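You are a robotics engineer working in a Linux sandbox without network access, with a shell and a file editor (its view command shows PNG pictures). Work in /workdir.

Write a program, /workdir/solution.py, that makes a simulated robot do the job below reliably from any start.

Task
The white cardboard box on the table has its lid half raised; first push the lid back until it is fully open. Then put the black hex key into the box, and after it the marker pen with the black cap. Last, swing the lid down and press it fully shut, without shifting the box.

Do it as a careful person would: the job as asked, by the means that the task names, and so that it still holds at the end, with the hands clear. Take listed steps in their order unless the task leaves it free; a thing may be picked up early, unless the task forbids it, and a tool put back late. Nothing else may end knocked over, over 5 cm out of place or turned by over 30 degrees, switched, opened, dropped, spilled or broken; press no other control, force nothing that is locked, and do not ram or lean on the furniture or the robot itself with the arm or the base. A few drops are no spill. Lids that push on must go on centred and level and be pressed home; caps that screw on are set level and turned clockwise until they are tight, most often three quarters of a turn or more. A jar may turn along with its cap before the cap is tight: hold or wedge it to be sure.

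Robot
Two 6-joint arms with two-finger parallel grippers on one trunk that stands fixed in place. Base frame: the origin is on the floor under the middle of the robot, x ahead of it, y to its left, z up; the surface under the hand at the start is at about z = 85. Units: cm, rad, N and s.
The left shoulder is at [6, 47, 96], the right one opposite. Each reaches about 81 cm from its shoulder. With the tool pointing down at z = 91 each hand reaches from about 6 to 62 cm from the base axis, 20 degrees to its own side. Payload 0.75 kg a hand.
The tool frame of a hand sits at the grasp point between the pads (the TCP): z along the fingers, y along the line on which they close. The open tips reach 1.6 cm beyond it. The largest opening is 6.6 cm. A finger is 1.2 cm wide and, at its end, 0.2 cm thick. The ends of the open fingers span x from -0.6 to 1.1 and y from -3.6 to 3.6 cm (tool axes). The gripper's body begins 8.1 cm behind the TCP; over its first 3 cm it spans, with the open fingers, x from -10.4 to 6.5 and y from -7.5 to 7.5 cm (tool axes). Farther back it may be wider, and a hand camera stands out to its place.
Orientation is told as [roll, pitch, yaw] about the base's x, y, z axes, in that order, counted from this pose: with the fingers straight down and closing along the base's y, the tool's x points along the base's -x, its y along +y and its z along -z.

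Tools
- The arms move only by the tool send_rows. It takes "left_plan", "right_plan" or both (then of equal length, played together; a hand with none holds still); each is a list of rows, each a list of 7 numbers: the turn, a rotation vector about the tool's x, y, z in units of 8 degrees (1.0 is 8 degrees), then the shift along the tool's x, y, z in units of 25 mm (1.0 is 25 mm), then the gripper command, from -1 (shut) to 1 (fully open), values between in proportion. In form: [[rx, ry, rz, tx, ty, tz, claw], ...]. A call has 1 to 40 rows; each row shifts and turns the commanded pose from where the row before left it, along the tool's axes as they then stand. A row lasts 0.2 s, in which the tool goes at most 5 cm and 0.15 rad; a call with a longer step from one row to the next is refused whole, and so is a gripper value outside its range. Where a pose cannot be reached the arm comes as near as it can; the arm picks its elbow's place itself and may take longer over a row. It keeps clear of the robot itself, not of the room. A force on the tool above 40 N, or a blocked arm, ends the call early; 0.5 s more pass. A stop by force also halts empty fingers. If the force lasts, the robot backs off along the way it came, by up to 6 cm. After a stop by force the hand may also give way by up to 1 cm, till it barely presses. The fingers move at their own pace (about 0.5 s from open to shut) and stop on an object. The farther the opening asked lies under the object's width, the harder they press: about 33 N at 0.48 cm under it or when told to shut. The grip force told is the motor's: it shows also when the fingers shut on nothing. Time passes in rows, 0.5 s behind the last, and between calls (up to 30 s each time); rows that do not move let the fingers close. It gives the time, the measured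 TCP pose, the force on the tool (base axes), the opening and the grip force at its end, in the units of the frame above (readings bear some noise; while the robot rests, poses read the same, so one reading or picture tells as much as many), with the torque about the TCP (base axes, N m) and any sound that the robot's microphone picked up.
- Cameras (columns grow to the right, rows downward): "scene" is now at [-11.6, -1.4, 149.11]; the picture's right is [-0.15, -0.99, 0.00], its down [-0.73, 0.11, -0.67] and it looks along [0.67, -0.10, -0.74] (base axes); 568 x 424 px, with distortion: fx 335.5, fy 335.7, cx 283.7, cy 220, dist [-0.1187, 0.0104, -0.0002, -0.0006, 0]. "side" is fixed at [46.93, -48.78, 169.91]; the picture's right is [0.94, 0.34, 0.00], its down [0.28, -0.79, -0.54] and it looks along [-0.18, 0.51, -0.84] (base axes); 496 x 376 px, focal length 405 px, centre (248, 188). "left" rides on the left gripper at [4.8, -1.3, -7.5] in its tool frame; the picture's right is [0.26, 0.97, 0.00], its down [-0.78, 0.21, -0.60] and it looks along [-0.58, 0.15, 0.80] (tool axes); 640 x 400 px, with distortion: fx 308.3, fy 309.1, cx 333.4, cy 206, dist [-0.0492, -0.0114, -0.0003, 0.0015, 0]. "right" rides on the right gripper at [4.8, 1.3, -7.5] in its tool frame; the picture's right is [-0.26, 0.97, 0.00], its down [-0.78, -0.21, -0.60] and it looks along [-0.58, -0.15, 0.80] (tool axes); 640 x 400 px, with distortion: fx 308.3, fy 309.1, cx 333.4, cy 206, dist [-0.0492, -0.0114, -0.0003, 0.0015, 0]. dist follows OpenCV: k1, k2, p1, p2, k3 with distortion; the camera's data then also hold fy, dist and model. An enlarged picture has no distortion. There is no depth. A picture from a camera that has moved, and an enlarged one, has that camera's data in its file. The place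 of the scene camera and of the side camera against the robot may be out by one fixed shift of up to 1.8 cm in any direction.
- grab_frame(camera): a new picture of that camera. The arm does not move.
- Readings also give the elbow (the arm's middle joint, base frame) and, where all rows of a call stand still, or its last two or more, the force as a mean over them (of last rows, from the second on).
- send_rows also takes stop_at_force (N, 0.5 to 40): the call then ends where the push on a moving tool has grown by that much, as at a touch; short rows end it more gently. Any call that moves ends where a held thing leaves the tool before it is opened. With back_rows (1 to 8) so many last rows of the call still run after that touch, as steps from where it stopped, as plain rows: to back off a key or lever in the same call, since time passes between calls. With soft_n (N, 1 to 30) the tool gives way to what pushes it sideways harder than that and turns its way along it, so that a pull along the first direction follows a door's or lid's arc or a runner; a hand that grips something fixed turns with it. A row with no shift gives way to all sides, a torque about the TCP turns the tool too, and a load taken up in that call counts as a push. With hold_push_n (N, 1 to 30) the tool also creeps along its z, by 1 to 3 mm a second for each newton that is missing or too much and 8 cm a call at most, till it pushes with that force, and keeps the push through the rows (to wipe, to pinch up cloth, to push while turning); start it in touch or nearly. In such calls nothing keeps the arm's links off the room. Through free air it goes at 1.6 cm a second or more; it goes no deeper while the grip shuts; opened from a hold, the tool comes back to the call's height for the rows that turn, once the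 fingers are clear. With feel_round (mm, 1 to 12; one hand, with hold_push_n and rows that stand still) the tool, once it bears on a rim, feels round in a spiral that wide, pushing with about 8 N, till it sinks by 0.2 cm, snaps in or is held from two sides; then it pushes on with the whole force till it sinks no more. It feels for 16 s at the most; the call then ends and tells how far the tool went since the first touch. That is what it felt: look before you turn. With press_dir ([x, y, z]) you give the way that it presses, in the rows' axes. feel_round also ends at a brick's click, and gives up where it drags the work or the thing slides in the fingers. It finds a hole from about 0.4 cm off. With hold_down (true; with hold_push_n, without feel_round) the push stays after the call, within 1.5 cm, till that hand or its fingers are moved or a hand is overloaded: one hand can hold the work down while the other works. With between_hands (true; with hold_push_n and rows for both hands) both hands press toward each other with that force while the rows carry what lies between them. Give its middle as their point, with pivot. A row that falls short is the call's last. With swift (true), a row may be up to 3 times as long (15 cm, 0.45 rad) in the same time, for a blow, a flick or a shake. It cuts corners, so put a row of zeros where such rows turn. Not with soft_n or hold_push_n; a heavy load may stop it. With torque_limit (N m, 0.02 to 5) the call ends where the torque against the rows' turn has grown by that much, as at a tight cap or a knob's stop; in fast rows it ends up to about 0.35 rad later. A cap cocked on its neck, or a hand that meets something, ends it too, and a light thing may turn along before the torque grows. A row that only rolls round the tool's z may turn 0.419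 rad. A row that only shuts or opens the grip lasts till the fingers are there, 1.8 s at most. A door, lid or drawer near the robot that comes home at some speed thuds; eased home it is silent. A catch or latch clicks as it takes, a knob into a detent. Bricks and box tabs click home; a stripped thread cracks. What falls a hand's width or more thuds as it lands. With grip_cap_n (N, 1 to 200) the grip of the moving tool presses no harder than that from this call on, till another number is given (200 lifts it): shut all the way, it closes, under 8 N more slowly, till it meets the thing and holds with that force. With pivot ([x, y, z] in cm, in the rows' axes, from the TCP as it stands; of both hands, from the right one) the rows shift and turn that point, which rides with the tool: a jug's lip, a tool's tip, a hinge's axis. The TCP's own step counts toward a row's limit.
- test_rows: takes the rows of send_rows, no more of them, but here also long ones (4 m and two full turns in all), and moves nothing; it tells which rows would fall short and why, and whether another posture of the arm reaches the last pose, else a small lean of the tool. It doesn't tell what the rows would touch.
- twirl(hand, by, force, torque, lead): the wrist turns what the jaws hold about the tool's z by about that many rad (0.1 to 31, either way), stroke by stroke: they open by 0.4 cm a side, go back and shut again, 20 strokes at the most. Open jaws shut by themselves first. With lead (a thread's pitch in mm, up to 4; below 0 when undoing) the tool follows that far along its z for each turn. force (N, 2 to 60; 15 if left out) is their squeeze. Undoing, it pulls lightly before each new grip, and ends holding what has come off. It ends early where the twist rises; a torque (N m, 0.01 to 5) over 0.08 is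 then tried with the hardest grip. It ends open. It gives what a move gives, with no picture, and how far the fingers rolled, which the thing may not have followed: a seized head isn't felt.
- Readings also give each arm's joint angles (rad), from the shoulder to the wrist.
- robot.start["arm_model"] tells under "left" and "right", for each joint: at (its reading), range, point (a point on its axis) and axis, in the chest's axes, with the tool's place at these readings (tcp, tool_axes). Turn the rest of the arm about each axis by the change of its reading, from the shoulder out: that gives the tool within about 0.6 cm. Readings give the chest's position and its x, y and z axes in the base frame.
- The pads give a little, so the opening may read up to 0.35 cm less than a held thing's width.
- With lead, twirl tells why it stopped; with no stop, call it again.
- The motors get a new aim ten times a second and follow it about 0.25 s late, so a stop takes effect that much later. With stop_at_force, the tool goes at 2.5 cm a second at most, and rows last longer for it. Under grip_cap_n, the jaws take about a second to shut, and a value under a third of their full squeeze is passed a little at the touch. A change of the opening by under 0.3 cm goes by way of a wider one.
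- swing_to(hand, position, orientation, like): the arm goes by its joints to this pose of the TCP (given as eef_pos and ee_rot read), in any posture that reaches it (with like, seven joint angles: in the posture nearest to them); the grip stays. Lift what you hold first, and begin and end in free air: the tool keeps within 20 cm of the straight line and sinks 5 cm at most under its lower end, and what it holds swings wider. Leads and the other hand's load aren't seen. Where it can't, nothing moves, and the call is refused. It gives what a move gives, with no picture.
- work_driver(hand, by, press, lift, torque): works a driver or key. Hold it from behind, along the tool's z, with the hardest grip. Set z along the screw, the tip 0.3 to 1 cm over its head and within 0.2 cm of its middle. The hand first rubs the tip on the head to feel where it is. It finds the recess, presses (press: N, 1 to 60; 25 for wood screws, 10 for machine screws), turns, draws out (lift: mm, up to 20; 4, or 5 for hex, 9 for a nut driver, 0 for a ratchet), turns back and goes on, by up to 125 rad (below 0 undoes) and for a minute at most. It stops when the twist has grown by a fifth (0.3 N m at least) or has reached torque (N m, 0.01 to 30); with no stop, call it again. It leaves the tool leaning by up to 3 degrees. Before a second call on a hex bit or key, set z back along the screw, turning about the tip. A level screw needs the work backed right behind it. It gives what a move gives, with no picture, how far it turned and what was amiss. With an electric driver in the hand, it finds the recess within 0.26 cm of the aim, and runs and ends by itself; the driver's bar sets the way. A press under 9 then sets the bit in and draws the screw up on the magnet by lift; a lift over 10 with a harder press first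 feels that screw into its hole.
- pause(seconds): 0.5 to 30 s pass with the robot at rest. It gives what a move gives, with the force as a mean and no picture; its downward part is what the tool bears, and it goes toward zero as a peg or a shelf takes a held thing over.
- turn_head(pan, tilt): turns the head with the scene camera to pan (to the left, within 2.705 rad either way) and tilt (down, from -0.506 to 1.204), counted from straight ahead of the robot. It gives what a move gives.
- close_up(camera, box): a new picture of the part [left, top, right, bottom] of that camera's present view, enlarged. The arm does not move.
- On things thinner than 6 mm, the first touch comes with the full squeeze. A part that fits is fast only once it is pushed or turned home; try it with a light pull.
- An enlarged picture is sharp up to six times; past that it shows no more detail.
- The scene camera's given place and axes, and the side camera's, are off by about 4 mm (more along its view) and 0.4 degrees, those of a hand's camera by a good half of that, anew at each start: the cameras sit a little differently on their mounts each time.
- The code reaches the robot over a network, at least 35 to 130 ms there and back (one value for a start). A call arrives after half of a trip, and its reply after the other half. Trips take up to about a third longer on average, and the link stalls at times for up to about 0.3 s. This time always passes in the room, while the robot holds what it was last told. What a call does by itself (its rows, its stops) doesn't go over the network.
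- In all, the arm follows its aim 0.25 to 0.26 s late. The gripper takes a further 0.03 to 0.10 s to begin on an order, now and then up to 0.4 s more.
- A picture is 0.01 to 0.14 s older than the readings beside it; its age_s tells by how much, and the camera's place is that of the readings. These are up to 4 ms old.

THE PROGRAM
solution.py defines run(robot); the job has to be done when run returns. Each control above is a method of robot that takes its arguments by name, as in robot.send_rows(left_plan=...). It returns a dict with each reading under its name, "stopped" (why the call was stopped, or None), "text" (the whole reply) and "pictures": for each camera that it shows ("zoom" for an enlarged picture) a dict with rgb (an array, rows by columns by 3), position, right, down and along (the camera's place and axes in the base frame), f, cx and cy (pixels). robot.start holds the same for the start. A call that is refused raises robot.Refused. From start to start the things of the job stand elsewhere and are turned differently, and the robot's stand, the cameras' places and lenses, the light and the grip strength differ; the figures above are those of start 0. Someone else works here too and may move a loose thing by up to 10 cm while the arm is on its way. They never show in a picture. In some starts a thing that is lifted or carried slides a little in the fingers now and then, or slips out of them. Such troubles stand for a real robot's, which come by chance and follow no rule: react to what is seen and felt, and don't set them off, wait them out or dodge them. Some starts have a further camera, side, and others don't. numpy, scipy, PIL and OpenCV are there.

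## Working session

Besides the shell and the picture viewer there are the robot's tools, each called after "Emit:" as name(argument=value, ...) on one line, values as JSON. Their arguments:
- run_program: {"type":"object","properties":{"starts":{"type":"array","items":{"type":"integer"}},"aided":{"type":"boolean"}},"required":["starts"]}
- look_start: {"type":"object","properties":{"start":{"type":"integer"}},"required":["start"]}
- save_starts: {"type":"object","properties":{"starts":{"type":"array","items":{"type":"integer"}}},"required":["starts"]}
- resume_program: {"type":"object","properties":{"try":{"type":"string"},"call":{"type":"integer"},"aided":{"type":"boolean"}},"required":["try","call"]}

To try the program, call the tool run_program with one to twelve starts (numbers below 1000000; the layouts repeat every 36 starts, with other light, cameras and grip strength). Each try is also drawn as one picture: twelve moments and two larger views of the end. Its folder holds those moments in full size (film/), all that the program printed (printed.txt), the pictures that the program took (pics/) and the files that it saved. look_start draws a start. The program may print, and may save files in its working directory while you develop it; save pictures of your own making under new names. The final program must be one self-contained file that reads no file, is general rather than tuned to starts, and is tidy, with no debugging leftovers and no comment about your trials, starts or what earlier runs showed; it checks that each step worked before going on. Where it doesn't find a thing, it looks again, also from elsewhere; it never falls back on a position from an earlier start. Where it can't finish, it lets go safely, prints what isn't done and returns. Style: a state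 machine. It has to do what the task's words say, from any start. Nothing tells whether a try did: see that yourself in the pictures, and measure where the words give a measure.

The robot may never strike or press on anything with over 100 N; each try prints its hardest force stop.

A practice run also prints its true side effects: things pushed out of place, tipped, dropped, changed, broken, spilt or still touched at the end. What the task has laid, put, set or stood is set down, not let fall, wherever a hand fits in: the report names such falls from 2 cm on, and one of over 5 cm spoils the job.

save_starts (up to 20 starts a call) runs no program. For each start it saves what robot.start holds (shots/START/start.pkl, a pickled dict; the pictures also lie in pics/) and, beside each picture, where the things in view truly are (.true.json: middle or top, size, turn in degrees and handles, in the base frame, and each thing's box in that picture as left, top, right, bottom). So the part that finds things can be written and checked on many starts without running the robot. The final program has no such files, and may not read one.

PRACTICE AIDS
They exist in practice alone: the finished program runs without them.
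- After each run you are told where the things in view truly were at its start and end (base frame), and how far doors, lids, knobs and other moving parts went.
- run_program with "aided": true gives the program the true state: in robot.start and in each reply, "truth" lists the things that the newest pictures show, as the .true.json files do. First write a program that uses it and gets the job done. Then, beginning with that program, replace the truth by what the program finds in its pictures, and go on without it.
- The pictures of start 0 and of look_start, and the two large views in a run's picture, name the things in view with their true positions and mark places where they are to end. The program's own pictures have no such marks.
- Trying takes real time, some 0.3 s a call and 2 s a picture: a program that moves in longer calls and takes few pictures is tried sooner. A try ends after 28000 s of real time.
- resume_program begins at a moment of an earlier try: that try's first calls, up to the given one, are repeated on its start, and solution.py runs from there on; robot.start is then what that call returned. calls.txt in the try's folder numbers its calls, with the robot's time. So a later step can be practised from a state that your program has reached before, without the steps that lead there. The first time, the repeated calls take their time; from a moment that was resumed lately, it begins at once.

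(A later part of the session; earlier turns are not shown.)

```bash
cd /workdir && cat src/f_bench.py src/g_arm.py
```

```text
# ---------------------------------------------------------------- the rest of the table

def bare_table(view, box, loose):
    """The pixels that show table, empty but for the loose things: the smooth, even stretch that the box stands on."""
    light, warm, redness = view.tones(1.3)
    slope = np.hypot(*(cv2.Sobel(light, cv2.CV_32F, *order, scale=0.125) for order in ((1, 0), (0, 1))))
    card = box.silhouette(view)
    smooth = (slope < 0.025) & view.valid & ~card
    around = smooth & grow(card, 40) & ~grow(card, 8)
    around &= light >= np.percentile(light[around], 40)
    usual = [np.median(tone[around]) for tone in (light, warm, redness)]
    plain = smooth & (light > usual[0] - 0.6) & (np.abs(warm - usual[1]) < 0.13) & (np.abs(redness - usual[2]) < 0.09)
    plain = (shrink(grow(plain, 1), 1) & (slope < 0.04) | loose) & ~card
    labels, _ = ndimage.label(shrink(plain, 6))
    touching = np.bincount(labels[around | loose], minlength=labels.max() + 1)
    touching[0] = 0
    return grow((touching > 0.05 * touching.max())[labels], 9) & plain


class Bench:
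    """The table as one look shows it: the box, the things, the bare places and the room that clutter may fill."""

    CORNER, CELLS = np.array([0.0, -85.0, TABLE]), (100, 170, 30)
    TALLEST, RAIL = 13, 2

    def __init__(self, view, box, things):
        self.view, self.box, self.things = view, box, things
        cells = self.CORNER + np.moveaxis(np.indices(self.CELLS), 0, -1)
        self.places = cells[:, :, 0]
        pixels = view.project(cells[:, :, :self.TALLEST + 1])
        card, loose = box.silhouette(view), np.zeros_like(view.valid)
        for thing in things.values():
            loose |= view.cover(thing.points, np.full(len(thing.points), thing.kind.radius + 1.5))
        bare = bare_table(view, box, loose)
        self.bare = view.lookup(bare, pixels[:, :, 0], False)
        self.behind_box = view.lookup(card, pixels[:, :, 0], False)
        # Clutter stands on the table, so it can only fill columns that look cluttered all the way down.
        clutter = grow(shrink(~bare & ~grow(card, 7), 2), 2)
        self.filled = np.zeros(self.CELLS, bool)
        self.filled[:, :, :self.TALLEST + 1] = np.logical_and.accumulate(view.lookup(clutter, pixels, True), axis=2)
        self.front = int(np.median(self.bare.argmax(axis=0)[self.bare.any(axis=0)]))
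        self.filled[:self.front + 2, :, self.RAIL + 1:] = False
        self._fields = {}

    def _cells(self, points):
        return tuple(np.moveaxis(np.rint(points - self.CORNER).astype(int).clip(0, np.array(self.CELLS) - 1), -1, 0))

    def _field(self, without):
        """Distances from clutter in space, and from the edge of the bare table, with one thing left out."""
        if without not in self._fields:
            filled = self.filled.copy()
            for kind, thing in self.things.items():
                if kind is not without and not self.in_box(thing):
                    filled[self._cells(thing.points)] = True
                    filled[self._cells(thing.points + kind.radius * UP)] = True
            self._fields[without] = (ndimage.distance_transform_edt(~filled) - 0.5,
                                     ndimage.distance_transform_edt(self.bare & ~filled.any(axis=2)) - 0.5)
        return self._fields[without]

    def in_box(self, thing):
        return self.box.outside(self.box.to_local(thing.points)).max() < 0.5

    def clutter_gaps(self, points, without=None):
        above = np.maximum(points[..., 2] - TABLE - self.CELLS[2], 0)
        return self._field(without)[0][self._cells(points)] + above

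    def bare_around(self, points, without):
        """How far the table is bare round these points."""
        return self._field(without)[1][self._cells(points)[:2]]

    def note(self, kind, thing):
        """Records where a thing lies now, or with None that it does not lie on the table."""
        self.things = {other: known for other, known in {**self.things, kind: thing}.items() if known is not None}
        self._fields = {}

    def gaps(self, centres, radii, lid, without=None):
        """The gaps from these balls to the lid, and to the walls and the clutter."""
        local = self.box.to_local(centres).astype(np.float32)
        rest = np.minimum(self.box.wall_gaps(local), self.clutter_gaps(centres, without))
        return self.box.lid_gaps(local, np.float32(lid)) - radii, rest - radii

    def room(self, centres, radii, lid=None, without=None):
        """The least gap from these balls to anything that stands on the table."""
        return np.minimum(*self.gaps(centres, radii, self.box.lid if lid is None else lid, without)).min(axis=-1)


def height_of(frames, balls):
    """How far the lowest of these balls is above the table."""
    return (frames.axes[..., 2, :] @ balls[:, :3].T - balls[:, 3]).min(axis=-1) + frames.position[..., 2] - TABLE
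# ---------------------------------------------------------------- the arms
#
# A tool pose is six numbers: the TCP, a yaw about the vertical, and then a lean of the fingers toward x and y.

POINTING_DOWN = np.diag([-1.0, 1.0, -1.0])
TIP = np.array([0.2, 0.0, 1.6])
WIDE = 6.6


def tool_frame(poses):
    leaning = rot(stack(poses[..., 5], -poses[..., 4], 0.0))
    return Frame(poses[..., :3], leaning @ about(UP, poses[..., 3]) @ POINTING_DOWN)


def shifted(poses, shift):
    return poses + np.concatenate([shift, np.zeros_like(shift)], axis=-1)


def between(first, last, count):
    """Evenly spaced poses after the first, up to the last."""
    return first[..., None, :] + (np.arange(1, count + 1) / count)[:, None] * (last - first)[..., None, :]


def finger_balls(opening, side):
    """Balls (x, y, z, radius) that fill one finger, in the tool frame."""
    # Sections along z: least and greatest x, inner and outer face from the pad's plane.
    sections = np.array([(-7.5, -2.1, 2.1, 0.5, 2.7), (-5.0, -2.85, 2.95, 0.45, 2.7),
                         (-3.3, -2.2, 2.4, 0.3, 2.4), (1.6, -0.35, 0.75, 0.0, 0.2)])
    balls = []
    for z in (1.48, 1.1, 0.6, 0.0, -0.7, -1.5, -2.4, -3.3, -4.2, -5.1, -6.5):
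        low, high, inner, outer = (np.interp(z, sections[:, 0], sections[:, k]) for k in range(1, 5))
        radius = min((outer - inner) / 2, 0.7)
        for y in (inner + radius, outer - radius) if outer - inner > 1.6 else ((inner + outer) / 2,):
            for x in np.linspace(low + radius, high - radius, 2 if z > -1 else 3):
                balls.append((x, side * (opening / 2 + y), z, radius))
    return np.array(balls)


def body_balls():
    """Balls that fill the rail, the cameras and the wrist, in the tool frame."""
    rail = [(x, y, -8.5, 1.0) for x in (-1.3, 1.3) for y in np.linspace(-6.6, 6.6, 10)]
    cameras = [(5.2, y, -8.6, 1.25) for y in (-1.3, 1.3)] + [(3.2, 0, -8.7, 1.2), (-3.3, 0, -9.6, 1.4)]
    cameras += [(-5.3, 0, -11.5, 1.8), (-8.0, -0.8, -11.3, 2.5), (-8.0, 0.8, -11.3, 2.5), (-9.6, 0, -10.0, 1.2)]
    wrist = [(0, y, -9.8, 1.6) for y in (-5.6, 5.6)] + [(-1.0, 0, -11.8, 2.8), (-0.5, 0, -15.5, 3.6), (0, 0, -19.5, 3.8)]
    return np.array(rail + cameras + wrist)


def hand_balls(opening):
    return np.vstack([finger_balls(opening, -1), finger_balls(opening, 1), body_balls()])


class Reach:
    """The geometry of an arm with its elbow up."""

    def __init__(self, model, chest):
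        points = np.array(model["point"]) + chest
        self.shoulder = points[1]
        self.upper, self.fore = length(points[3] - points[1]), length(points[5] - points[3])
        self.hand = length(np.array(model["tcp"]) + chest - points[5])
        self.range = np.array(model["range"])

    def bearing(self, positions):
        return np.arctan2(positions[..., 1] - self.shoulder[1], positions[..., 0] - self.shoulder[0])

    def poses(self, frame):
        """Frames as tool poses, with the yaw that the wrist would take."""
        fingers = frame.axes[..., 2]
        lean = unit(fingers[..., :2]) * np.arccos(np.clip(-fingers[..., 2:], -1, 1))
        upright = rot(stack(-lean[..., 1], lean[..., 0], 0.0)) @ frame.axes @ POINTING_DOWN
        bearing = self.bearing(frame.position - self.hand * fingers)
        yaw = bearing + wrap(np.arctan2(upright[..., 1, 0], upright[..., 0, 0]) - bearing)
        return np.concatenate([frame.position, yaw[..., None], lean], axis=-1)

    def raised(self, poses, rise, back, lean=0.0):
        """Poses lifted, drawn toward the shoulder and leaned away from it."""
        x, y, _ = np.moveaxis(heading(self.bearing(poses)), -1, 0)
        return poses + stack(-back * x, -back * y, rise, 0.0, lean * x, lean * y)

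    def joints(self, frame):
        """The wrist's place, the forearm's direction and the shoulder's level axis."""
        wrist = frame.position - self.hand * frame.axes[..., 2]
        span, bearing = wrist - self.shoulder, self.bearing(wrist)
        distance = length(span)
        cosine = (self.fore ** 2 + distance ** 2 - self.upper ** 2) / (2 * self.fore * distance)
        slope = np.arctan2(length(span[..., :2]), span[..., 2]) + np.arccos(np.clip(cosine, -1, 1))
        fore = np.sin(slope)[..., None] * heading(bearing) + np.cos(slope)[..., None] * UP
        return wrist, fore, heading(bearing + np.pi / 2)

    def slack(self, frame):
        """Room left before the nearest limit, in cm of reach or like amounts of turn; negative is beyond it."""
        wrist, fore, side = self.joints(frame)
        span, fingers = wrist - self.shoulder, frame.axes[..., 2]
        bend, bend_axis = np.arccos(np.clip(dot(fore, fingers), -1, 1)), np.cross(fore, fingers)
        fore_roll = np.arctan2(dot(np.cross(side, bend_axis), fore), dot(side, bend_axis))
        tool_roll = np.arctan2(dot(bend_axis, frame.axes[..., 0]), dot(bend_axis, frame.axes[..., 1]))
        turns = [self.range[5, 1] - 0.03 - bend, bend - 0.3, 1.3 - np.abs(fore_roll),
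                 self.range[6, 1] - 0.1 - np.abs(tool_roll)]
        stretch = np.minimum(self.upper + self.fore - 1.0 - length(span), length(span[..., :2]) - 12.0)
        return np.minimum(stretch, 20 * np.min(turns, axis=0))

    def filled(self, frame, balls):
        """Centres and radii of balls that ride on the tool, followed by some along the forearm."""
        wrist, fore, _ = self.joints(frame)
        steps = np.linspace(4.0, self.fore, 7)
        forearm = wrist[..., None, :] - steps[:, None] * fore[..., None, :]
        return np.concatenate([frame.to_world(balls[:, :3]), forearm], axis=-2), np.r_[balls[:, 3], np.full(7, 3.0)]

    def levers(self, frame):
        """How the tool turns and shifts with each joint, and with a shift of the whole arm (6 by 9)."""
        wrist, fore, side = self.joints(frame)
        fingers = frame.axes[:, 2]
        axes = np.array([UP, side, side, fore, unit(np.cross(fore, fingers)), fingers])
        pivots = np.array([self.shoulder, self.shoulder, wrist - self.fore * fore, wrist, wrist, wrist])
        return np.block([[axes.T, np.zeros((3, 3))], [np.cross(axes, frame.position - pivots).T, np.eye(3)]])


class Arm:
    """Moves one arm along tool poses, steering by its readings and by what it has learnt about their error."""

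    ROW_TURN, ROW_SHIFT = np.radians(8), 2.5
    DOUBT = np.diag(np.array([0.02, 0.02, 0.025, 0.035, 0.035, 0.035, 1.2, 1.2, 0.5]) ** 2)
    SCATTER = np.diag(np.array([0.006, 0.006, 0.006, 0.12, 0.12, 0.12]) ** 2)

    def __init__(self, robot, name):
        self.robot, self.name = robot, name
        self.reach = Reach(robot.start["arm_model"][name], np.array(robot.start["chest position"]))
        self.mount = self.reach.shoulder
        self.offsets, self.doubt, self.looks = np.zeros(9), self.DOUBT, 0
        self.claw, self.load = 1.0, np.zeros((0, 4))
        self.read(robot.start)
        self.eye = View(robot.start["pictures"][name]).carried(self.reading.inverse())
        fingers = np.vstack([finger_balls(WIDE, -1), finger_balls(WIDE, 1)])
        self.behind_fingers = shrink(grow(self.eye.cover(fingers[:, :3], fingers[:, 3]), 20), 12) | ~self.eye.valid

    def read(self, reply):
        axes = Rotation.from_euler("xyz", reply[self.name + "_ee_rot"]).as_matrix() @ POINTING_DOWN
        self.reading, self.opening = Frame(reply[self.name + "_eef_pos"], axes), reply[self.name + "_opening"]
        self.reply = reply

    @property
    def error(self):
        return self.reach.levers(self.reading.shifted(self.offsets[6:])) @ self.offsets

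    @property
    def frame(self):
        error = self.error
        return Frame(self.reading.position + error[3:], rot(error[:3]) @ self.reading.axes)

    @property
    def pose(self):
        return self.reach.poses(self.frame)

    @property
    def parking(self):
        return np.r_[self.mount + (22, 0, 20), 0, 0, 0]

    def balls(self):
        return np.vstack([hand_balls(self.opening), self.load])

    def uncertainty(self):
        """Standard deviations of the tool's turn and shift."""
        levers = self.reach.levers(self.frame)
        return np.sqrt(np.diag(levers @ (self.doubt + 0.06 * self.DOUBT) @ levers.T + self.SCATTER))

    def learn(self, change, covariance):
        """Takes in a turn and shift of the tool that a picture showed, as offsets of the joints and the mount."""
        levers = self.reach.levers(self.frame)
        doubt = self.doubt + 0.02 * self.DOUBT
        gain = doubt @ levers.T @ np.linalg.inv(levers @ doubt @ levers.T + covariance + self.SCATTER)
        self.offsets, self.doubt = self.offsets + gain @ change, doubt - gain @ levers @ doubt
        self.reach.shoulder = self.mount + self.offsets[6:]
        self.looks += 1

    def picture(self):
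        reply = self.robot.grab_frame(camera=self.name)
        self.read(reply)
        return View(reply["pictures"][self.name]).moved(self.error, self.reading.position)

    def send(self, rows, **options):
        rows = [[*map(float, row), self.claw] for row in rows]
        self.read(self.robot.send_rows(**{self.name + "_plan": rows}, **options))
        if self.reply["stopped"]:
            raise Trouble(f"the {self.name} arm stopped: {self.reply['stopped']}")

    def rows_through(self, poses):
        """Rows that lead from where the tool is through these poses."""
        error, frames = self.error, tool_frame(np.vstack([self.pose, poses]))
        axes = rot(-error[:3]) @ frames.axes
        back = axes[:-1].swapaxes(-1, -2)
        turns = Rotation.from_matrix(back @ axes[1:]).as_rotvec()
        return np.c_[turns / self.ROW_TURN, apply(back, np.diff(frames.position, axis=0)) / self.ROW_SHIFT]

    @staticmethod
    def steps(first, last, pace):
        change = last - first
        turn = (abs(change[3]) + length(change[4:])) / min(0.13, 0.05 + 0.04 * pace)
        return between(first, last, max(1, int(np.ceil(max(length(change[:3]) / pace, turn)))))

    def follow(self, waypoints, pace=0.6, rows=3):
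        """Goes through the waypoints at this many cm a row, making up for its lag every so many rows."""
        corners = np.vstack([self.pose, waypoints])
        path = np.vstack([self.steps(first, last, pace) for first, last in zip(corners, corners[1:])])
        for piece in np.array_split(path, int(np.ceil(len(path) / rows))):
            self.send(self.rows_through(np.vstack([self.steps(self.pose, piece[0], 1.2 * pace), piece[1:]])))
            if length(self.pose[:3] - piece[-1, :3]) > 4.0:
                raise Trouble(f"the {self.name} arm fell short of its path")

    def settle(self, pose, tolerance=0.2):
        """Nudges the tool onto a pose; gives how far off it stays."""
        for _ in range(4):
            miss = pose - self.pose
            if length(miss[:3]) < tolerance and length(miss[3:]) < 0.1 * tolerance + 0.01:
                break
            self.send(self.rows_through(self.steps(self.pose, pose, 0.8)))
        return length(pose[:3] - self.pose[:3])

    def grip(self, opening):
        self.claw = float(np.clip(2 * opening / WIDE - 1, -1, 1))
        if abs(opening - self.opening) > 0.15:
            self.send(np.zeros((4, 6)))

    def press_down(self, force, seconds):
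        """Creeps straight down until the tool bears with this force."""
        direction = [float(part) for part in -UP @ self.reading.axes]
        self.send(np.zeros((int(5 * seconds), 6)), hold_push_n=force, press_dir=direction)
```

```bash
cd /workdir && cat src/h_plan.py
```

```text
# ---------------------------------------------------------------- planning: ways and looks

def reach_cost(arm, frames):
    return strain(arm.reach.slack(frames).min(axis=-1), 0.5, 4.0)


def plan_route(bench, arm, goal):
    """Waypoints from where the hand is to a pose, clear of everything, and their cost."""
    start, balls = arm.pose, arm.balls()

    def margins(poses):
        frames = tool_frame(poses)
        return np.minimum(bench.room(*arm.reach.filled(frames, balls)), height_of(frames, balls)), arm.reach.slack(frames)

    def corners(numbers):
        return arm.reach.raised(start, *numbers.T[:3]), arm.reach.raised(goal, *numbers.T[3:])

    def cost(numbers):
        first, second = corners(numbers)
        path = np.concatenate([between(start, first, 6), between(first, second, count), between(second, goal, 6)], axis=1)
        gap, slack = margins(path)
        needed = np.minimum(*(min(0.8 * end, end - 0.2) + 0.25 * length(path[..., :3] - pose[:3])
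                              for end, pose in zip(end_gaps, (start, goal))))
        spare = gap - np.minimum(needed, 2.8)
        travel = sum(length((b - a) * (1, 1, 1, 0, 20, 20)) for a, b in ((start, first), (first, second), (second, goal)))
        return (strain(spare.min(axis=1), -0.3, 1.5, 0.5) + np.exp(-np.maximum(spare, 0)).mean(axis=1)
                + strain(slack.min(axis=1), least_slack, least_slack + 2, 0.5) + 0.012 * travel)

    end_gaps, end_slacks = margins(np.array([start, goal]))
    least_slack = min(0.5, end_slacks.min() - 0.3)
    count = 6 + int(length(goal[:3] - start[:3]) / 2.5 + 4 * abs(goal[3] - start[3]))
    numbers, total = optimise(cost, [(0, 24), (-4, 24), (-0.3, 0.6)] * 2, 240, np.zeros(6), rounds=8)
    return np.array([*corners(numbers), goal]), total


def sees(box, arm, frames, points):
    """Which points the camera of the open hand sees from these frames."""
    hidden = arm.eye.lookup(arm.behind_fingers, arm.eye.project(frames.to_local(points)), True)
    return ~hidden & ~box.hides(box.to_local(points), box.to_local(frames.to_world(arm.eye.position[None])))


def plan_look(bench, arm, points, distance, like=None):
    """A pose from which the open hand's camera sees most of these points, not unlike a given one, and its cost."""
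    eye, middle = arm.eye, points.mean(axis=0)
    balls, bearing = hand_balls(WIDE), arm.reach.bearing(middle)
    turn, keep_turn = (np.array([bearing, 0, 0]), 0.05) if like is None else (like[3:], 0.35)

    def poses(numbers):
        turned = np.c_[np.zeros((len(numbers), 3)), numbers[:, :3]]
        spot = eye.position + numbers[:, 5:] * unit(eye.rays(numbers[:, 3:5]))
        return shifted(turned, middle - apply(tool_frame(turned).axes, spot))

    def cost(numbers):
        frames = tool_frame(poses(numbers))
        seen, sight = sees(bench.box, arm, frames, points), unit(frames.to_world(eye.position[None])[:, 0] - middle)
        gap = np.minimum(bench.room(*arm.reach.filled(frames, balls)), height_of(frames, balls))
        return (4 * (1 - seen.mean(axis=1)) + 1.5 * (1 - sight[:, 2])
                + 0.8 * np.abs(numbers[:, 5] / distance - 1) + keep_turn * np.abs(numbers[:, 0] - turn[0])
                + 0.5 * length(numbers[:, 1:3] - turn[1:]) + reach_cost(arm, frames[:, None])
                + strain(gap, 2.5 if arm.looks else 4.5, 6.5, 0.4))

    bounds = [(bearing - 2.8, bearing + 2.8), (-1, 1), (-1, 1), (0.2 * eye.width, 0.8 * eye.width),
              (0.1 * eye.height, 0.8 * eye.height), (0.9 * distance, 55)]
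    numbers, total = optimise(cost, bounds, 2000)
    return poses(numbers[None])[0], total


# ---------------------------------------------------------------- planning: the lid

class Stroke:
    """One push that swings the lid from one angle to another, with the shut fingers or one of the open ones.

    Its nine numbers: the tool's yaw and lean, the fingertip's place along and out from the hinge, and how much the
    yaw, the lean and the latter change on the way.
    """

    STAND_OFF, DRAW_BACK = 1.6, 4.0

    def __init__(self, bench, arm, end, finger):
        self.bench, self.box, self.arm, self.end = bench, bench.box, arm, end
        self.pressing = end == 0
        self.start = max(self.box.lid, np.radians(12)) if self.pressing else self.box.lid
        self.side = 1 if end > self.start else -1
        self.opening = WIDE if finger else 0.0
        self.tip = TIP + finger * WIDE / 2 * LEFT
        self.pusher = np.vstack([finger_balls(self.opening, side) for side in (-1, 1) if side != -finger])
        self.balls = np.vstack([self.pusher, body_balls()] + ([finger_balls(WIDE, -finger)] if finger else []))
        bearing = arm.reach.bearing(self.box.origin)
        places = [(-4, 4), (9.2, 9.7)] if self.pressing else [(-8.6, 8.6), (5.5, 9.7)]
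        bounds = [(bearing - 2.8, bearing + 2.8), (-1.1, 1.1), (-1.1, 1.1), *places,
                  (-0.6, 0.6), (-0.6, 0.6), (-0.6, 0.6), (0, 0) if self.pressing else (-2, 2)]
        self.numbers, self.cost = optimise(self._cost, bounds, 1600)

    def _touch(self, along, out, off):
        """How far the finger's balls must stand back from the lid to just touch it."""
        radii = self.pusher[:, 3]
        beyond = np.maximum(np.abs(along) - Box.HALF_LENGTH, 0) ** 2 + np.maximum(out - Box.LID, 0) ** 2
        flap = Box.FLAP * (out > Box.LID - 0.6) * (self.side > 0)
        back = flap - self.side * off + np.sqrt(np.maximum(radii ** 2 - beyond, 0))
        return np.where(beyond < radii ** 2, back, -4.0).max(axis=-1)

    def _poses(self, numbers, count):
        """The poses from hovering before the push to hovering after it, their lid angles, and the contact's slant."""
        shares = np.linspace(0, 1, count)[:, None]
        lids = self.start + shares[:, 0] * (self.end - self.start)
        now = numbers[:, None, :5] + shares * np.insert(numbers[:, None, 5:], 3, 0, axis=-1)
        turned = np.concatenate([np.zeros(now.shape[:2] + (3,)), now[..., :3]], axis=-1)
        axes = tool_frame(turned).axes
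        outward, inner = Box.lid_axes(lids)
        away = self.side * inner @ self.box.axes.T
        place = self.box.to_world(Box.HINGE + now[..., 3:4] * AHEAD + now[..., 4:] * outward) - apply(axes, self.tip)
        local = self.box.to_local(Frame(place, axes).to_world(self.pusher[:, :3])).astype(np.float32)
        along, out, off = self.box.from_lid(local, np.float32(lids[:, None]))
        back = self._touch(along, out, off)
        slant = np.max([np.abs(self._touch(along + a, out + b, off) - back) for a, b in ((1, 0), (-1, 0), (0, 1), (0, -1))],
                       axis=(0, 2))
        pushing = shifted(turned, place + back[..., None] * away)
        ready = shifted(pushing[:, [0, -1]], self.STAND_OFF * away[[0, -1]])
        hover = shifted(ready, -self.DRAW_BACK * axes[:, [0, -1]][..., 2])
        poses = np.concatenate([hover[:, :1], ready[:, :1], pushing, ready[:, 1:], hover[:, 1:]], axis=1)
        return poses, np.pad(lids, 2, "edge"), slant

    def _cost(self, numbers):
        poses, lids, slant = self._poses(numbers, 3 + int(abs(self.end - self.start) / 0.3))
        frames = tool_frame(poses)
        to_lid, to_rest = self.bench.gaps(*self.arm.reach.filled(frames, self.balls), lids[:, None])
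        to_lid[:, 1:-1, :len(self.pusher)] = np.inf
        to_rest[:, :, :len(self.pusher)] += 0.6 * self.pressing
        gap = np.minimum(np.minimum(to_lid, to_rest).min(axis=-1), height_of(frames, self.balls)).min(axis=-1)
        leverage = np.minimum(numbers[:, 4], numbers[:, 4] + numbers[:, 8])
        lean = length(poses[..., 4:])
        return (strain(gap, 0.9, 2.6) + strain(-slant, -1.3, 0.0, 1.5) + strain(leverage, 5.0, 10.0, 0.4)
                + reach_cost(self.arm, frames) + 0.1 * length(numbers[:, 5:8]) + 0.15 * lean.max(axis=1) ** 2
                + self.pressing * (0.04 * np.abs(numbers[:, 3]) + 0.7 * lean[:, -1] ** 2))

    def path(self):
        return self._poses(self.numbers[None], 2 + int(abs(self.end - self.start) / 0.09))[0][0]

    def onward(self):
        """The way the lid gives at the end of the push."""
        return -self.side * self.box.axes @ Box.lid_axes(self.end)[1]


def plan_stroke(bench, arms, ends):
    """The best push toward the first of these lid angles, or if that is awkward toward a later one."""
    best = None
    for rank, end in enumerate(ends):
        for finger in (0,) if end == 0 else (0, 1, -1):
            for arm in arms:
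                if length(bench.box.origin - arm.mount) < 86:
                    stroke = Stroke(bench, arm, end, finger)
                    stroke.cost += 0.35 * rank
                    best = stroke if best is None or stroke.cost < best.cost else best
            if best is not None and best.cost < 0.75 + 0.35 * rank:
                return best
    return best


# ---------------------------------------------------------------- planning: the key and the pen
#
# A grip is four numbers: where along the thing, the tool's pitch and roll against it, and which way round.

def grip_bounds(kind):
    return [kind.grip_range, (-0.65, 0.65), (-kind.most_roll, kind.most_roll), (0, 1)]


def grip_frame(kind, grips):
    """The tool's frame in the thing's, with a fingertip just down on the table."""
    along, pitch, roll, way_round = np.moveaxis(grips, -1, 0)
    axes = about(AHEAD, roll) @ about(LEFT, pitch) @ about(UP, np.pi * np.rint(way_round)) @ POINTING_DOWN
    x, y, z = np.moveaxis(np.abs(axes[..., 2, :]), -1, 0)
    depth = TIP[2] - (kind.radius - 0.55 * x - (kind.radius + 0.2) * y) / z
    return Frame(stack(along, 0.0, 0.0) - apply(axes, stack(TIP[0], 0.0, depth)), axes)


def grip_cost(kind, grips):
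    off_middle = (grips[:, 0] - 0.4) / 3.4
    return 0.3 * off_middle ** 2 + 0.7 * (grips[:, 1] / 0.65) ** 2 + 0.9 * (grips[:, 2] / kind.most_roll) ** 2


def approach_opening(kind):
    return 2 * kind.radius + 2.0


def release_opening(kind):
    return 2 * kind.radius + 0.7


def handling(bench, arm, thing, lying, grip, hovering, opening, lid):
    """A straight move between a hover and gripping the thing as it lies: its poses, and the hand's and thing's gaps."""
    down = arm.reach.poses(lying @ grip)
    poses = np.concatenate([down[:, None], between(down, arm.reach.raised(down, *hovering), 4)], axis=1)
    frames = tool_frame(poses)
    hand_gap = bench.room(*arm.reach.filled(frames, hand_balls(opening)), lid, thing.kind)
    carried = (frames @ grip.inverse()[:, None]).to_world(thing.core)
    return poses, frames, carried, hand_gap, bench.room(carried, thing.kind.radius, lid, thing.kind)


def table_move(bench, arm, thing, lying, grips, back, lid):
    """Picking the thing from the table or setting it down there: the poses from the table up, and the cost."""
    kind = thing.kind
    poses, frames, _, hand_gap, thing_gap = handling(bench, arm, thing, lying, grip_frame(kind, grips), (4.5, back),
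                                                     approach_opening(kind), lid)
    squeeze = np.minimum(thing_gap.min(axis=1) - np.minimum(thing_gap[:, 0], 1.5), 0)
    return poses, (strain(hand_gap.min(axis=1), 0.4, 2.0) + reach_cost(arm, frames) + 0.02 * np.abs(back)
                   + strain(height_of(frames[:, 0], body_balls()), 1.5, 4.0) - squeeze)


def box_move(bench, arm, thing, grips, numbers):
    """Setting the thing down in the open box: the poses from the floor up, where it comes to lie, and the cost."""
    kind, box = thing.kind, bench.box
    x, y, yaw, pitch, roll, lift, *hovering = numbers.T
    grip = grip_frame(kind, grips)
    axes = about(UP, box.yaw + yaw) @ about(AHEAD, roll) @ about(LEFT, pitch)
    resting = Frame(box.to_world(stack(x, y, Box.FLOOR)), axes)
    lowest = np.minimum(height_of(resting, np.c_[thing.core, np.full(len(thing.core), kind.radius)]),
                        height_of(resting @ grip, hand_balls(release_opening(kind))))
    rise = Box.FLOOR + lift - lowest
    poses, frames, carried, hand_gap, thing_gap = handling(bench, arm, thing, resting.shifted(rise[:, None] * UP), grip,
                                                           hovering, release_opening(kind), Box.OPEN)
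    fall = carried[:, 0, :, 2].mean(axis=1) - TABLE - Box.FLOOR - kind.radius
    inside = -box.outside(box.to_local(carried[:, 0])).max(axis=1) - kind.radius
    over_rim = np.minimum(carried[:, -1, :, 2].min(axis=1) - TABLE - kind.radius,
                          height_of(frames[:, -1], hand_balls(0.0))) - Box.HEIGHT
    cost = (0.3 * fall ** 2 + strain(-fall, -4.0, -3.0) + strain(hand_gap.min(axis=1), 0.45, 1.8, 1.3)
            + strain(np.minimum(thing_gap.min(axis=1), inside), 0.6, 2.8) + strain(over_rim, 1.2, 2.2, 0.2)
            + reach_cost(arm, frames) + 0.02 * np.abs(hovering[1]) + 0.4 * np.abs(hovering[2]) + 0.2 * np.abs(roll))
    return poses, resting, cost


Carry = namedtuple("Carry", "cost arm grip pick put spot onward numbers")
BACK = (-2.0, 4.0)


def pick_cost(bench, arm, thing, grips, back):
    poses, cost = table_move(bench, arm, thing, thing.frame, grips, back, None)
    return poses, cost + grip_cost(thing.kind, grips)


def plan_pick(bench, arm, thing, lid):
    """The cost of the easiest way to pick the thing up with the lid at this angle."""
    def cost(numbers):
        grips = numbers[:, :4]
        return table_move(bench, arm, thing, thing.frame, grips, numbers[:, 4], lid)[1] + grip_cost(thing.kind, grips)

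    return optimise(cost, grip_bounds(thing.kind) + [BACK], 800)[1]


def plan_into_box(bench, arm, thing, picking=True, grip=None, seed=None):
    """How this arm can take the thing into the box: from where it lies, or else with a given or the best grip."""
    kind = thing.kind

    def rate(numbers):
        grips = numbers[:, :4]
        pick, cost = pick_cost(bench, arm, thing, grips, numbers[:, 4]) if picking else (grips, grip_cost(kind, grips))
        put, resting, put_cost = box_move(bench, arm, thing, grips, numbers[:, 5:])
        return cost + put_cost, pick, put, resting

    bounds = (grip_bounds(kind) if grip is None else list(zip(grip, grip))) + [
        BACK, (-4.5, 4.5), (-2.5, 2.5), (-np.pi / 2, 1.5 * np.pi), (-0.3, 0.3), (-0.5, 0.5), (0.5, 3.5),
        (8.0, 13.0), (-2.0, 7.0), (-0.1, 0.4)]
    numbers, cost = optimise(lambda pool: rate(pool)[0], bounds, 2400, seed, rounds=20)
    _, pick, put, resting = rate(numbers[None])
    x, y, _ = resting.position[0]
    return Carry(cost, arm, numbers[:4], pick[0], put[0], Thing(kind, x, y, bench.box.yaw + numbers[7], thing.side), None,
                 numbers)


def plan_relay(bench, arm, thing, onward, picking=True, grip=None, seed=None):
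    """How this arm can set the thing down on the table so that the onward carry can start from there."""
    kind = thing.kind

    def rate(numbers):
        grips, (pick_back, x, y, yaw, put_back, onward_back) = numbers[:, :4], numbers.T[4:]
        lying = Frame(stack(x, y, TABLE + kind.radius), about(UP, yaw))
        pick, cost = pick_cost(bench, arm, thing, grips, pick_back) if picking else (grips, 0.0)
        put, put_cost = table_move(bench, arm, thing, lying, grips, put_back, None)
        onward_grips = np.tile(onward.grip, (len(numbers), 1))
        _, onward_cost = table_move(bench, onward.arm, thing, lying, onward_grips, onward_back, Box.OPEN)
        points = lying.to_world(thing.core)
        bare = np.minimum(bench.bare_around(points, kind), bench.box.outside(bench.box.to_local(points)) - 1.0)
        return cost + put_cost + onward_cost + strain(bare.min(axis=1) - kind.radius, 0.3, 3.5, 0.7), pick, put

    bounds = (grip_bounds(kind) if grip is None else list(zip(grip, grip))) + [
        BACK, (bench.front + 2, 56), (-35, 35), (-np.pi, np.pi), BACK, BACK]
    numbers, cost = optimise(lambda pool: rate(pool)[0], bounds, 2400, seed, rounds=18)
    _, pick, put = rate(numbers[None])
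    return Carry(cost + onward.cost, arm, numbers[:4], pick[0], put[0], Thing(kind, *numbers[5:8], thing.side), onward,
                 numbers)


def replan(bench, carry, thing):
    """The same kind of carry, for the thing as it has now been seen to lie."""
    if carry.onward is None:
        return plan_into_box(bench, carry.arm, thing, seed=carry.numbers)
    return plan_relay(bench, carry.arm, thing, carry.onward, seed=carry.numbers)
```

```bash
cd /workdir && cat src/k_job.py
```

```text
# ---------------------------------------------------------------- the scene camera

class Lookout:
    """The camera on the head, with a correction of its tilt and height once the box has shown what they are."""

    def __init__(self, robot):
        self.robot, self.change, self.view = robot, None, None

    def face(self, pan):
        self.robot.turn_head(pan=pan, tilt=0.8)
        self.change = None

    def _corrected(self, picture):
        view = View(picture)
        return view if self.change is None else view.moved(self.change, view.position)

    def picture(self):
        self.view = self._corrected(self.robot.grab_frame(camera="scene")["pictures"]["scene"])
        return self.view

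    def close_up(self, points, margin):
        window = self.view.window(points, margin)
        if window is None:
            raise Trouble("that place is out of the scene camera's sight")
        return self._corrected(self.robot.close_up(camera="scene", box=window)["pictures"]["zoom"])

    def measure_box(self, rough):
        """The box from a close-up, or None if that does not bear out the rough guess."""
        evidence = Evidence(self.close_up(rough.to_world(rough.outline(3.0)[0]), 22), rough)
        camera = [0.006, 0.006, 0.006, 0, 0, 0.7] if self.change is None else [0] * 6
        fit = Fit(evidence, rough, [0.6, 0.6, 0.03, 0.06, *camera]).search((4, 2), 400).refine((4, 3, 2.5, 2, 2, 1.5, 1.5))
        self.fit = fit
        if fit.quality < 0.4:
            return None
        if self.change is None:
            self.change = fit.change[4:]
            self.view = self.view.moved(self.change, self.view.position)
        return fit.box

    def find(self, kind, box):
        """The thing, sought all over the table and confirmed in a close-up."""
        hidden = np.zeros_like(self.view.valid)
        for _ in range(3):
            rough = find_thing(kind, self.view, box, np.array([42.0, -8.0]), 56, hidden, least=0.5)
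            if rough is None:
                return None
            middle = rough.frame.position
            around = middle + 14 * heading(np.arange(8) * np.pi / 4)
            thing = find_thing(kind, self.close_up(around, 4), box, middle, 18)
            if thing is not None:
                return thing
            hidden |= self.view.cover(rough.points, np.full(len(rough.points), 1.5))
        return None


# ---------------------------------------------------------------- the job

State = Enum("State", "START SURVEY SEARCH OPEN FETCH SET_DOWN CLOSE RECOVER FINISH END")


class Job:
    """The state machine. SURVEY checks what has been achieved and picks the next action; actions return to it."""

    ORDER = (KEY, PEN)
    FULLY_OPEN, SHUT = Box.OPEN - np.radians(4), np.radians(2.5)
    TRIES = {State.SURVEY: 40, State.SEARCH: 5, State.OPEN: 6, State.FETCH: 14, State.SET_DOWN: 16, State.CLOSE: 9,
             State.RECOVER: 16}

    def __init__(self, robot):
        self.robot, self.lookout = robot, Lookout(robot)
        self.arms = [Arm(robot, name) for name in ("left", "right")]
        self.bench, self.kind, self.carry = None, None, None
        self.opened, self.stowed, self.pressed, self.shut = False, [], False, False
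        self.reachable, self.tries, self.trust_box = set(), Counter(), False

    def run(self):
        steps = {State.START: self.start, State.SURVEY: self.survey, State.SEARCH: self.search,
                 State.OPEN: self.open_lid, State.FETCH: self.fetch, State.SET_DOWN: self.set_down,
                 State.CLOSE: self.close_lid, State.RECOVER: self.recover, State.FINISH: self.finish}
        state = State.START
        while state is not State.END:
            self.tries[state] += 1
            if self.tries[state] > self.TRIES.get(state, 1):
                print(f"Giving up after too many tries at {state.name}.")
                state = State.FINISH
            try:
                state = steps[state]()
            except (Trouble, self.robot.Refused) as trouble:
                print(f"{state.name}: {trouble}")
                state = State.RECOVER

    # ---- moving about

    def travel(self, arm, goal, must=False):
        """Takes a hand to a pose by a clear way; if it must, by the best way there is."""
        for _ in range(3):
            route, cost = plan_route(self.bench, arm, goal)
            if cost < IMPOSSIBLE:
                break
        if cost >= IMPOSSIBLE and not must:
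            raise Trouble(f"no clear way for the {arm.name} hand")
        arm.follow(route[:1], pace=1.5)
        arm.follow(route[1:2], pace=2.8, rows=5)
        arm.follow(route[2:], pace=1.5)

    def park(self, arms):
        for arm in arms:
            if length(arm.pose - arm.parking) > 3.5:
                self.travel(arm, arm.parking, must=True)

    def look_at(self, arm, points, distance, like=None):
        """Takes the open hand to where its camera sees these points."""
        pose, cost = plan_look(self.bench, arm, points, distance, like)
        if cost >= IMPOSSIBLE:
            raise Trouble(f"the {arm.name} hand cannot get a view")
        self.park(other for other in self.arms if other is not arm)
        self.travel(arm, pose)
        arm.grip(WIDE)

    def look_for(self, arm, kind, middle, half, least=0.62):
        return find_thing(kind, arm.picture(), self.bench.box, middle, half, arm.behind_fingers, least)

    def check_box(self):
        """Makes sure that the box still stands where it was surveyed."""
        box = self.bench.box
        fit = None if self.trust_box else find_box(self.lookout.picture(), box, [box.lid])
        if fit is not None and fit.box.apart(box) > 1.2:
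            self.trust_box = True
            raise Trouble("the box seems to have been moved")

    def calibrate(self, arm, like=None):
        """Measures the arm's error by looking at the box, from a pose like the one that it is to work in."""
        box = self.bench.box
        wanted = arm.looks + (1 if arm.looks or like is None else 2)
        for attempt in range(4):
            self.look_at(arm, box.to_world(box.outline(4.0)[0]), 27 + 3 * attempt, like if arm.looks else None)
            self.check_box()
            fit = Fit(Evidence(arm.picture(), box), box, [0, 0, 0, 0.03, *arm.uncertainty()], arm.frame.position)
            fit.search().refine()
            self.fit = fit
            if fit.quality > 0.45 and fit.seen > 0.3:
                arm.learn(fit.change[4:], fit.covariance[4:, 4:])
            if arm.looks >= wanted:
                return
        raise Trouble(f"the {arm.name} camera does not show the box clearly")

    # ---- looking

    def start(self):
        """Parks the hands. One that is out beside the bench is drawn back round the bench's post first."""
        for arm in self.arms:
            pose, way = arm.pose, []
            outward = np.sign(arm.mount[1])
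            if outward * (pose[1] - arm.mount[1]) > 5:
                inside = arm.mount[1] + 11 * outward
                way = [np.r_[arm.mount[0] + 9, y, pose[2:]] for y in (outward * max(abs(pose[1]), abs(inside)), inside)]
            arm.follow(np.array(way + [arm.parking]), pace=2.5, rows=5)
        self.lookout.face(-0.1)
        return State.SURVEY

    def locate_box(self):
        last = self.bench and self.bench.box
        lids = [Box.HALF_RAISED] if last is None else [last.lid]
        for pan in (None, -0.1, 0.35, -0.55):
            if pan is not None:
                self.lookout.face(pan)
                lids = np.radians([0, 40, 75, 110, 150])
            fit = find_box(self.lookout.picture(), last, lids)
            box = fit and self.lookout.measure_box(fit.box)
            if box:
                self.trust_box &= last is not None and box.apart(last) < 1.0
                return box
        raise Trouble("the box is nowhere to be seen")

    def survey(self):
        self.park(self.arms)
        box, things = self.locate_box(), {}
        for kind in self.ORDER:
            if kind not in self.stowed:
                thing = self.lookout.find(kind, box) or (self.bench and self.bench.things.get(kind))
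                things.update({kind: thing} if thing else {})
        self.bench = Bench(self.lookout.view, box, things)
        return self.next_action()

    def next_action(self):
        bench = self.bench
        is_open = bench.box.lid > self.FULLY_OPEN
        self.opened |= is_open
        waiting = [kind for kind in self.ORDER if kind not in self.stowed]
        if not waiting:
            self.shut = self.pressed and bench.box.lid < self.SHUT
            return State.FINISH if self.shut else State.CLOSE
        for self.kind in waiting[:1] if self.opened else waiting:
            if self.kind not in bench.things:
                return State.SEARCH
            if not self.opened and self.kind not in self.reachable:
                self.reachable.add(self.kind)
                if self.lid_would_hinder(bench.things[self.kind]):
                    return State.FETCH
        if not is_open:
            return State.OPEN
        if bench.in_box(bench.things[self.kind]):
            return self.note_stowed()
        return State.FETCH

    def note_stowed(self):
        print(f"The {self.kind.name} lies in the box.")
        self.stowed.append(self.kind)
        return self.next_action()

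    def lid_would_hinder(self, thing):
        """Whether the thing is much easier to pick up now than with the lid open."""
        bench = self.bench
        if bench.box.lid_gaps(bench.box.to_local(thing.points), Box.OPEN).min() > 24:
            return False
        now, later = (min(plan_pick(bench, arm, thing, lid) for arm in self.arms) for lid in (bench.box.lid, Box.OPEN))
        return later > now + 0.8

    def search(self):
        """Looks with the hands' cameras where the scene camera cannot, and then over the rest of the table."""
        bench, box = self.bench, self.bench.box
        places = bench.places[1::3, 1::3]
        hidden = grow(bench.behind_box, 3)[1::3, 1::3]
        near = np.min([length(places - arm.mount) for arm in self.arms], axis=0) < 74
        inside = box.outside(box.to_local(places)) < -0.5
        zones = [inside] if self.opened else []
        zones += [hidden & ~inside & near]
        zones += [bench.bare[1::3, 1::3] & near & (np.abs(places[..., 1] - y) < 14) for y in (-14, -40, 12)]
        for zone in zones:
            points = places[zone] + 0.4 * UP
            for _ in range(2):
                if len(points) < 6:
                    break
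                arm = min(self.arms, key=lambda arm: plan_look(bench, arm, points, 30)[1])
                if not arm.looks:
                    self.calibrate(arm)
                self.look_at(arm, points, 30)
                thing = self.look_for(arm, self.kind, points.mean(axis=0), 32)
                if thing is not None:
                    bench.note(self.kind, thing)
                    return State.SURVEY
                points = points[~sees(box, arm, arm.frame, points)]
        print(f"The {self.kind.name} was not found.")
        return State.SURVEY

    # ---- the lid

    def push_lid(self, ends):
        stroke = plan_stroke(self.bench, self.arms, ends)
        if stroke is None or stroke.cost >= IMPOSSIBLE:
            raise Trouble("no hand can get at the lid")
        arm, path = stroke.arm, stroke.path()
        self.stroke = stroke
        self.calibrate(arm, path[len(path) // 2])
        arm.grip(stroke.opening)
        self.travel(arm, path[0])
        self.check_box()
        arm.settle(path[0], 0.4)
        arm.follow(path[1:2])
        if arm.settle(path[1]) > 0.8:
            raise Trouble(f"the {arm.name} hand does not get to the lid")
        self.bench.box = self.bench.box.with_lid(stroke.end)
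        arm.follow(path[2:-2], pace=0.5)
        if stroke.pressing:
            arm.press_down(5.0, 2.5)
            self.pressed = True
        elif stroke.end == Box.OPEN:
            arm.settle(shifted(path[-3], 0.3 * stroke.onward()))
        arm.follow(path[-2:])
        self.trust_box = False
        return State.SURVEY

    def open_lid(self):
        lid = self.bench.box.lid
        return self.push_lid([Box.OPEN] + [(lid + Box.OPEN) / 2] * int(lid < np.radians(120)))

    def close_lid(self):
        lid = np.degrees(self.bench.box.lid)
        ends = [65, 100, 125] if lid > 95 else [0, 35]
        return self.push_lid([np.radians(end) for end in ends if end == 0 or end < lid - 12])

    # ---- the key and the pen

    def plan_carry(self, thing, arms, grip=None):
        """The best way to bring the thing into the box, or on toward it; with a grip, it is held already."""
        bench, picking = self.bench, grip is None
        arms = [arm for arm in arms if not picking or length(thing.frame.position - arm.mount) < 76]
        takers = [arm for arm in self.arms if length(bench.box.origin - arm.mount) < 76]
        plans = [plan_into_box(bench, arm, thing, picking, grip) for arm in arms if arm in takers and self.opened]
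        if takers and not any(plan.cost < 1.6 for plan in plans):
            onward = min((plan_into_box(bench, arm, thing, picking=False) for arm in takers), key=lambda plan: plan.cost)
            plans += [plan_relay(bench, arm, thing, onward, picking, grip) for arm in arms]
        self.plans = plans
        relays = self.tries[thing.kind]
        carry = min(plans, key=lambda plan: plan.cost + (plan.onward is not None) * (0.2 + 1.5 * relays), default=None)
        if carry is None or carry.cost >= IMPOSSIBLE:
            raise Trouble(f"no way found to carry the {thing.kind.name}")
        return carry

    def fetch(self):
        bench, kind = self.bench, self.kind
        expected = bench.things[kind]
        carry = self.plan_carry(expected, self.arms)
        arm = carry.arm
        if carry.onward is None or not arm.looks:
            self.calibrate(arm, carry.put[0] if carry.onward is None else None)
        self.look_at(arm, expected.surroundings(), 20, carry.pick[0])
        thing = self.look_for(arm, kind, expected.frame.position, 20)
        bench.note(kind, thing)
        if thing is None or length(thing.points - expected.points).max() > 3.5:
            raise Trouble(f"the {kind.name} is not where it was")
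        carry = replan(bench, carry, thing)
        if carry.cost >= IMPOSSIBLE:
            raise Trouble(f"the {kind.name} cannot be picked up as planned")
        arm.grip(approach_opening(kind))
        self.travel(arm, carry.pick[-1])
        self.lower(arm, carry.pick)
        arm.grip(2 * kind.radius + 0.7)
        arm.press_down(2.0, 1.0)
        arm.grip(0.0)
        if not self.holds(arm, kind):
            arm.grip(release_opening(kind))
            arm.follow(carry.pick[1:])
            raise Trouble(f"the fingers missed the {kind.name}")
        self.carry = carry
        bench.note(kind, None)
        arm.load = np.c_[grip_frame(kind, carry.grip).to_local(thing.core), np.full(len(thing.core), kind.radius)]
        arm.follow(carry.pick[1:], pace=0.8)
        return State.SET_DOWN

    @staticmethod
    def holds(arm, kind):
        return arm.claw == -1 and max(0.1, 2 * kind.radius - 0.7) < arm.opening < 2 * kind.radius + 0.5

    @staticmethod
    def lower(arm, poses):
        """Comes down along these poses (lowest first) until a fingertip rests lightly on the table."""
        arm.settle(poses[-1], 0.4)
        arm.follow(poses[-2:0:-1], pace=0.8)
        if arm.settle(poses[1]) > 1.0:
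            raise Trouble(f"the {arm.name} hand does not get down to the table")
        arm.follow((poses[0] + 0.5 * (poses[1] - poses[0]))[None])
        arm.press_down(2.0, 2.0)

    def set_down(self):
        carry, kind = self.carry, self.kind
        arm, poses = carry.arm, carry.put
        self.travel(arm, poses[-1])
        self.check_box()
        if not self.holds(arm, kind):
            raise Trouble(f"the {kind.name} is no longer in the hand")
        if carry.onward is None:
            arm.settle(poses[-1], 0.3)
            arm.follow(poses[-2:0:-1])
            if arm.settle(poses[0]) > 1.0:
                raise Trouble(f"the {arm.name} hand does not get down into the box")
        else:
            self.lower(arm, poses)
            self.tries[kind] += 1
        self.let_go(arm)
        arm.follow(poses[1:])
        self.trust_box = False
        self.bench.note(kind, carry.spot)
        if carry.onward is None:
            self.look_at(arm, carry.spot.surroundings(), 24, poses[0])
            self.bench.note(kind, self.look_for(arm, kind, self.bench.box.origin, 14, least=0.55))
        return State.SURVEY

    def let_go(self, arm):
        arm.grip(release_opening(self.kind))
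        self.carry, arm.load = None, arm.load[:0]

    # ---- when things go wrong, and the end

    def recover(self):
        """Goes on with a thing that is still held, by a new plan; otherwise starts afresh with a survey."""
        if self.bench is None:
            return State.SURVEY if self.tries[State.SURVEY] else State.FINISH
        if self.carry is None:
            return State.SURVEY
        arm = self.carry.arm
        if not self.holds(arm, self.kind):
            self.carry, arm.load = None, arm.load[:0]
            return State.SURVEY
        self.park([arm])
        box = self.locate_box()
        self.bench = Bench(self.lookout.view, box, self.bench.things)
        self.carry = self.plan_carry(self.carry.spot, [arm], self.carry.grip)
        return State.SET_DOWN

    def finish(self):
        """Lays down what is held, clears the hands and tells how far the job has got."""
        try:
            if self.carry is not None:
                arm = self.carry.arm
                self.travel(arm, self.carry.pick[-1], must=True)
                self.lower(arm, self.carry.pick)
                self.let_go(arm)
            if self.bench is not None:
                self.park(self.arms)
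        except (Trouble, self.robot.Refused) as trouble:
            print(f"FINISH: {trouble}")
        missing = ["opening the lid"] * (not self.opened)
        missing += [f"putting the {kind.name} into the box" for kind in self.ORDER if kind not in self.stowed]
        missing += ["pressing the lid shut"] * (not self.shut)
        print("Not done: " + ", ".join(missing) + "." if missing else "Done: key and pen are in the box, its lid is shut.")
        return State.END


def run(robot):
    Job(robot).run()
```

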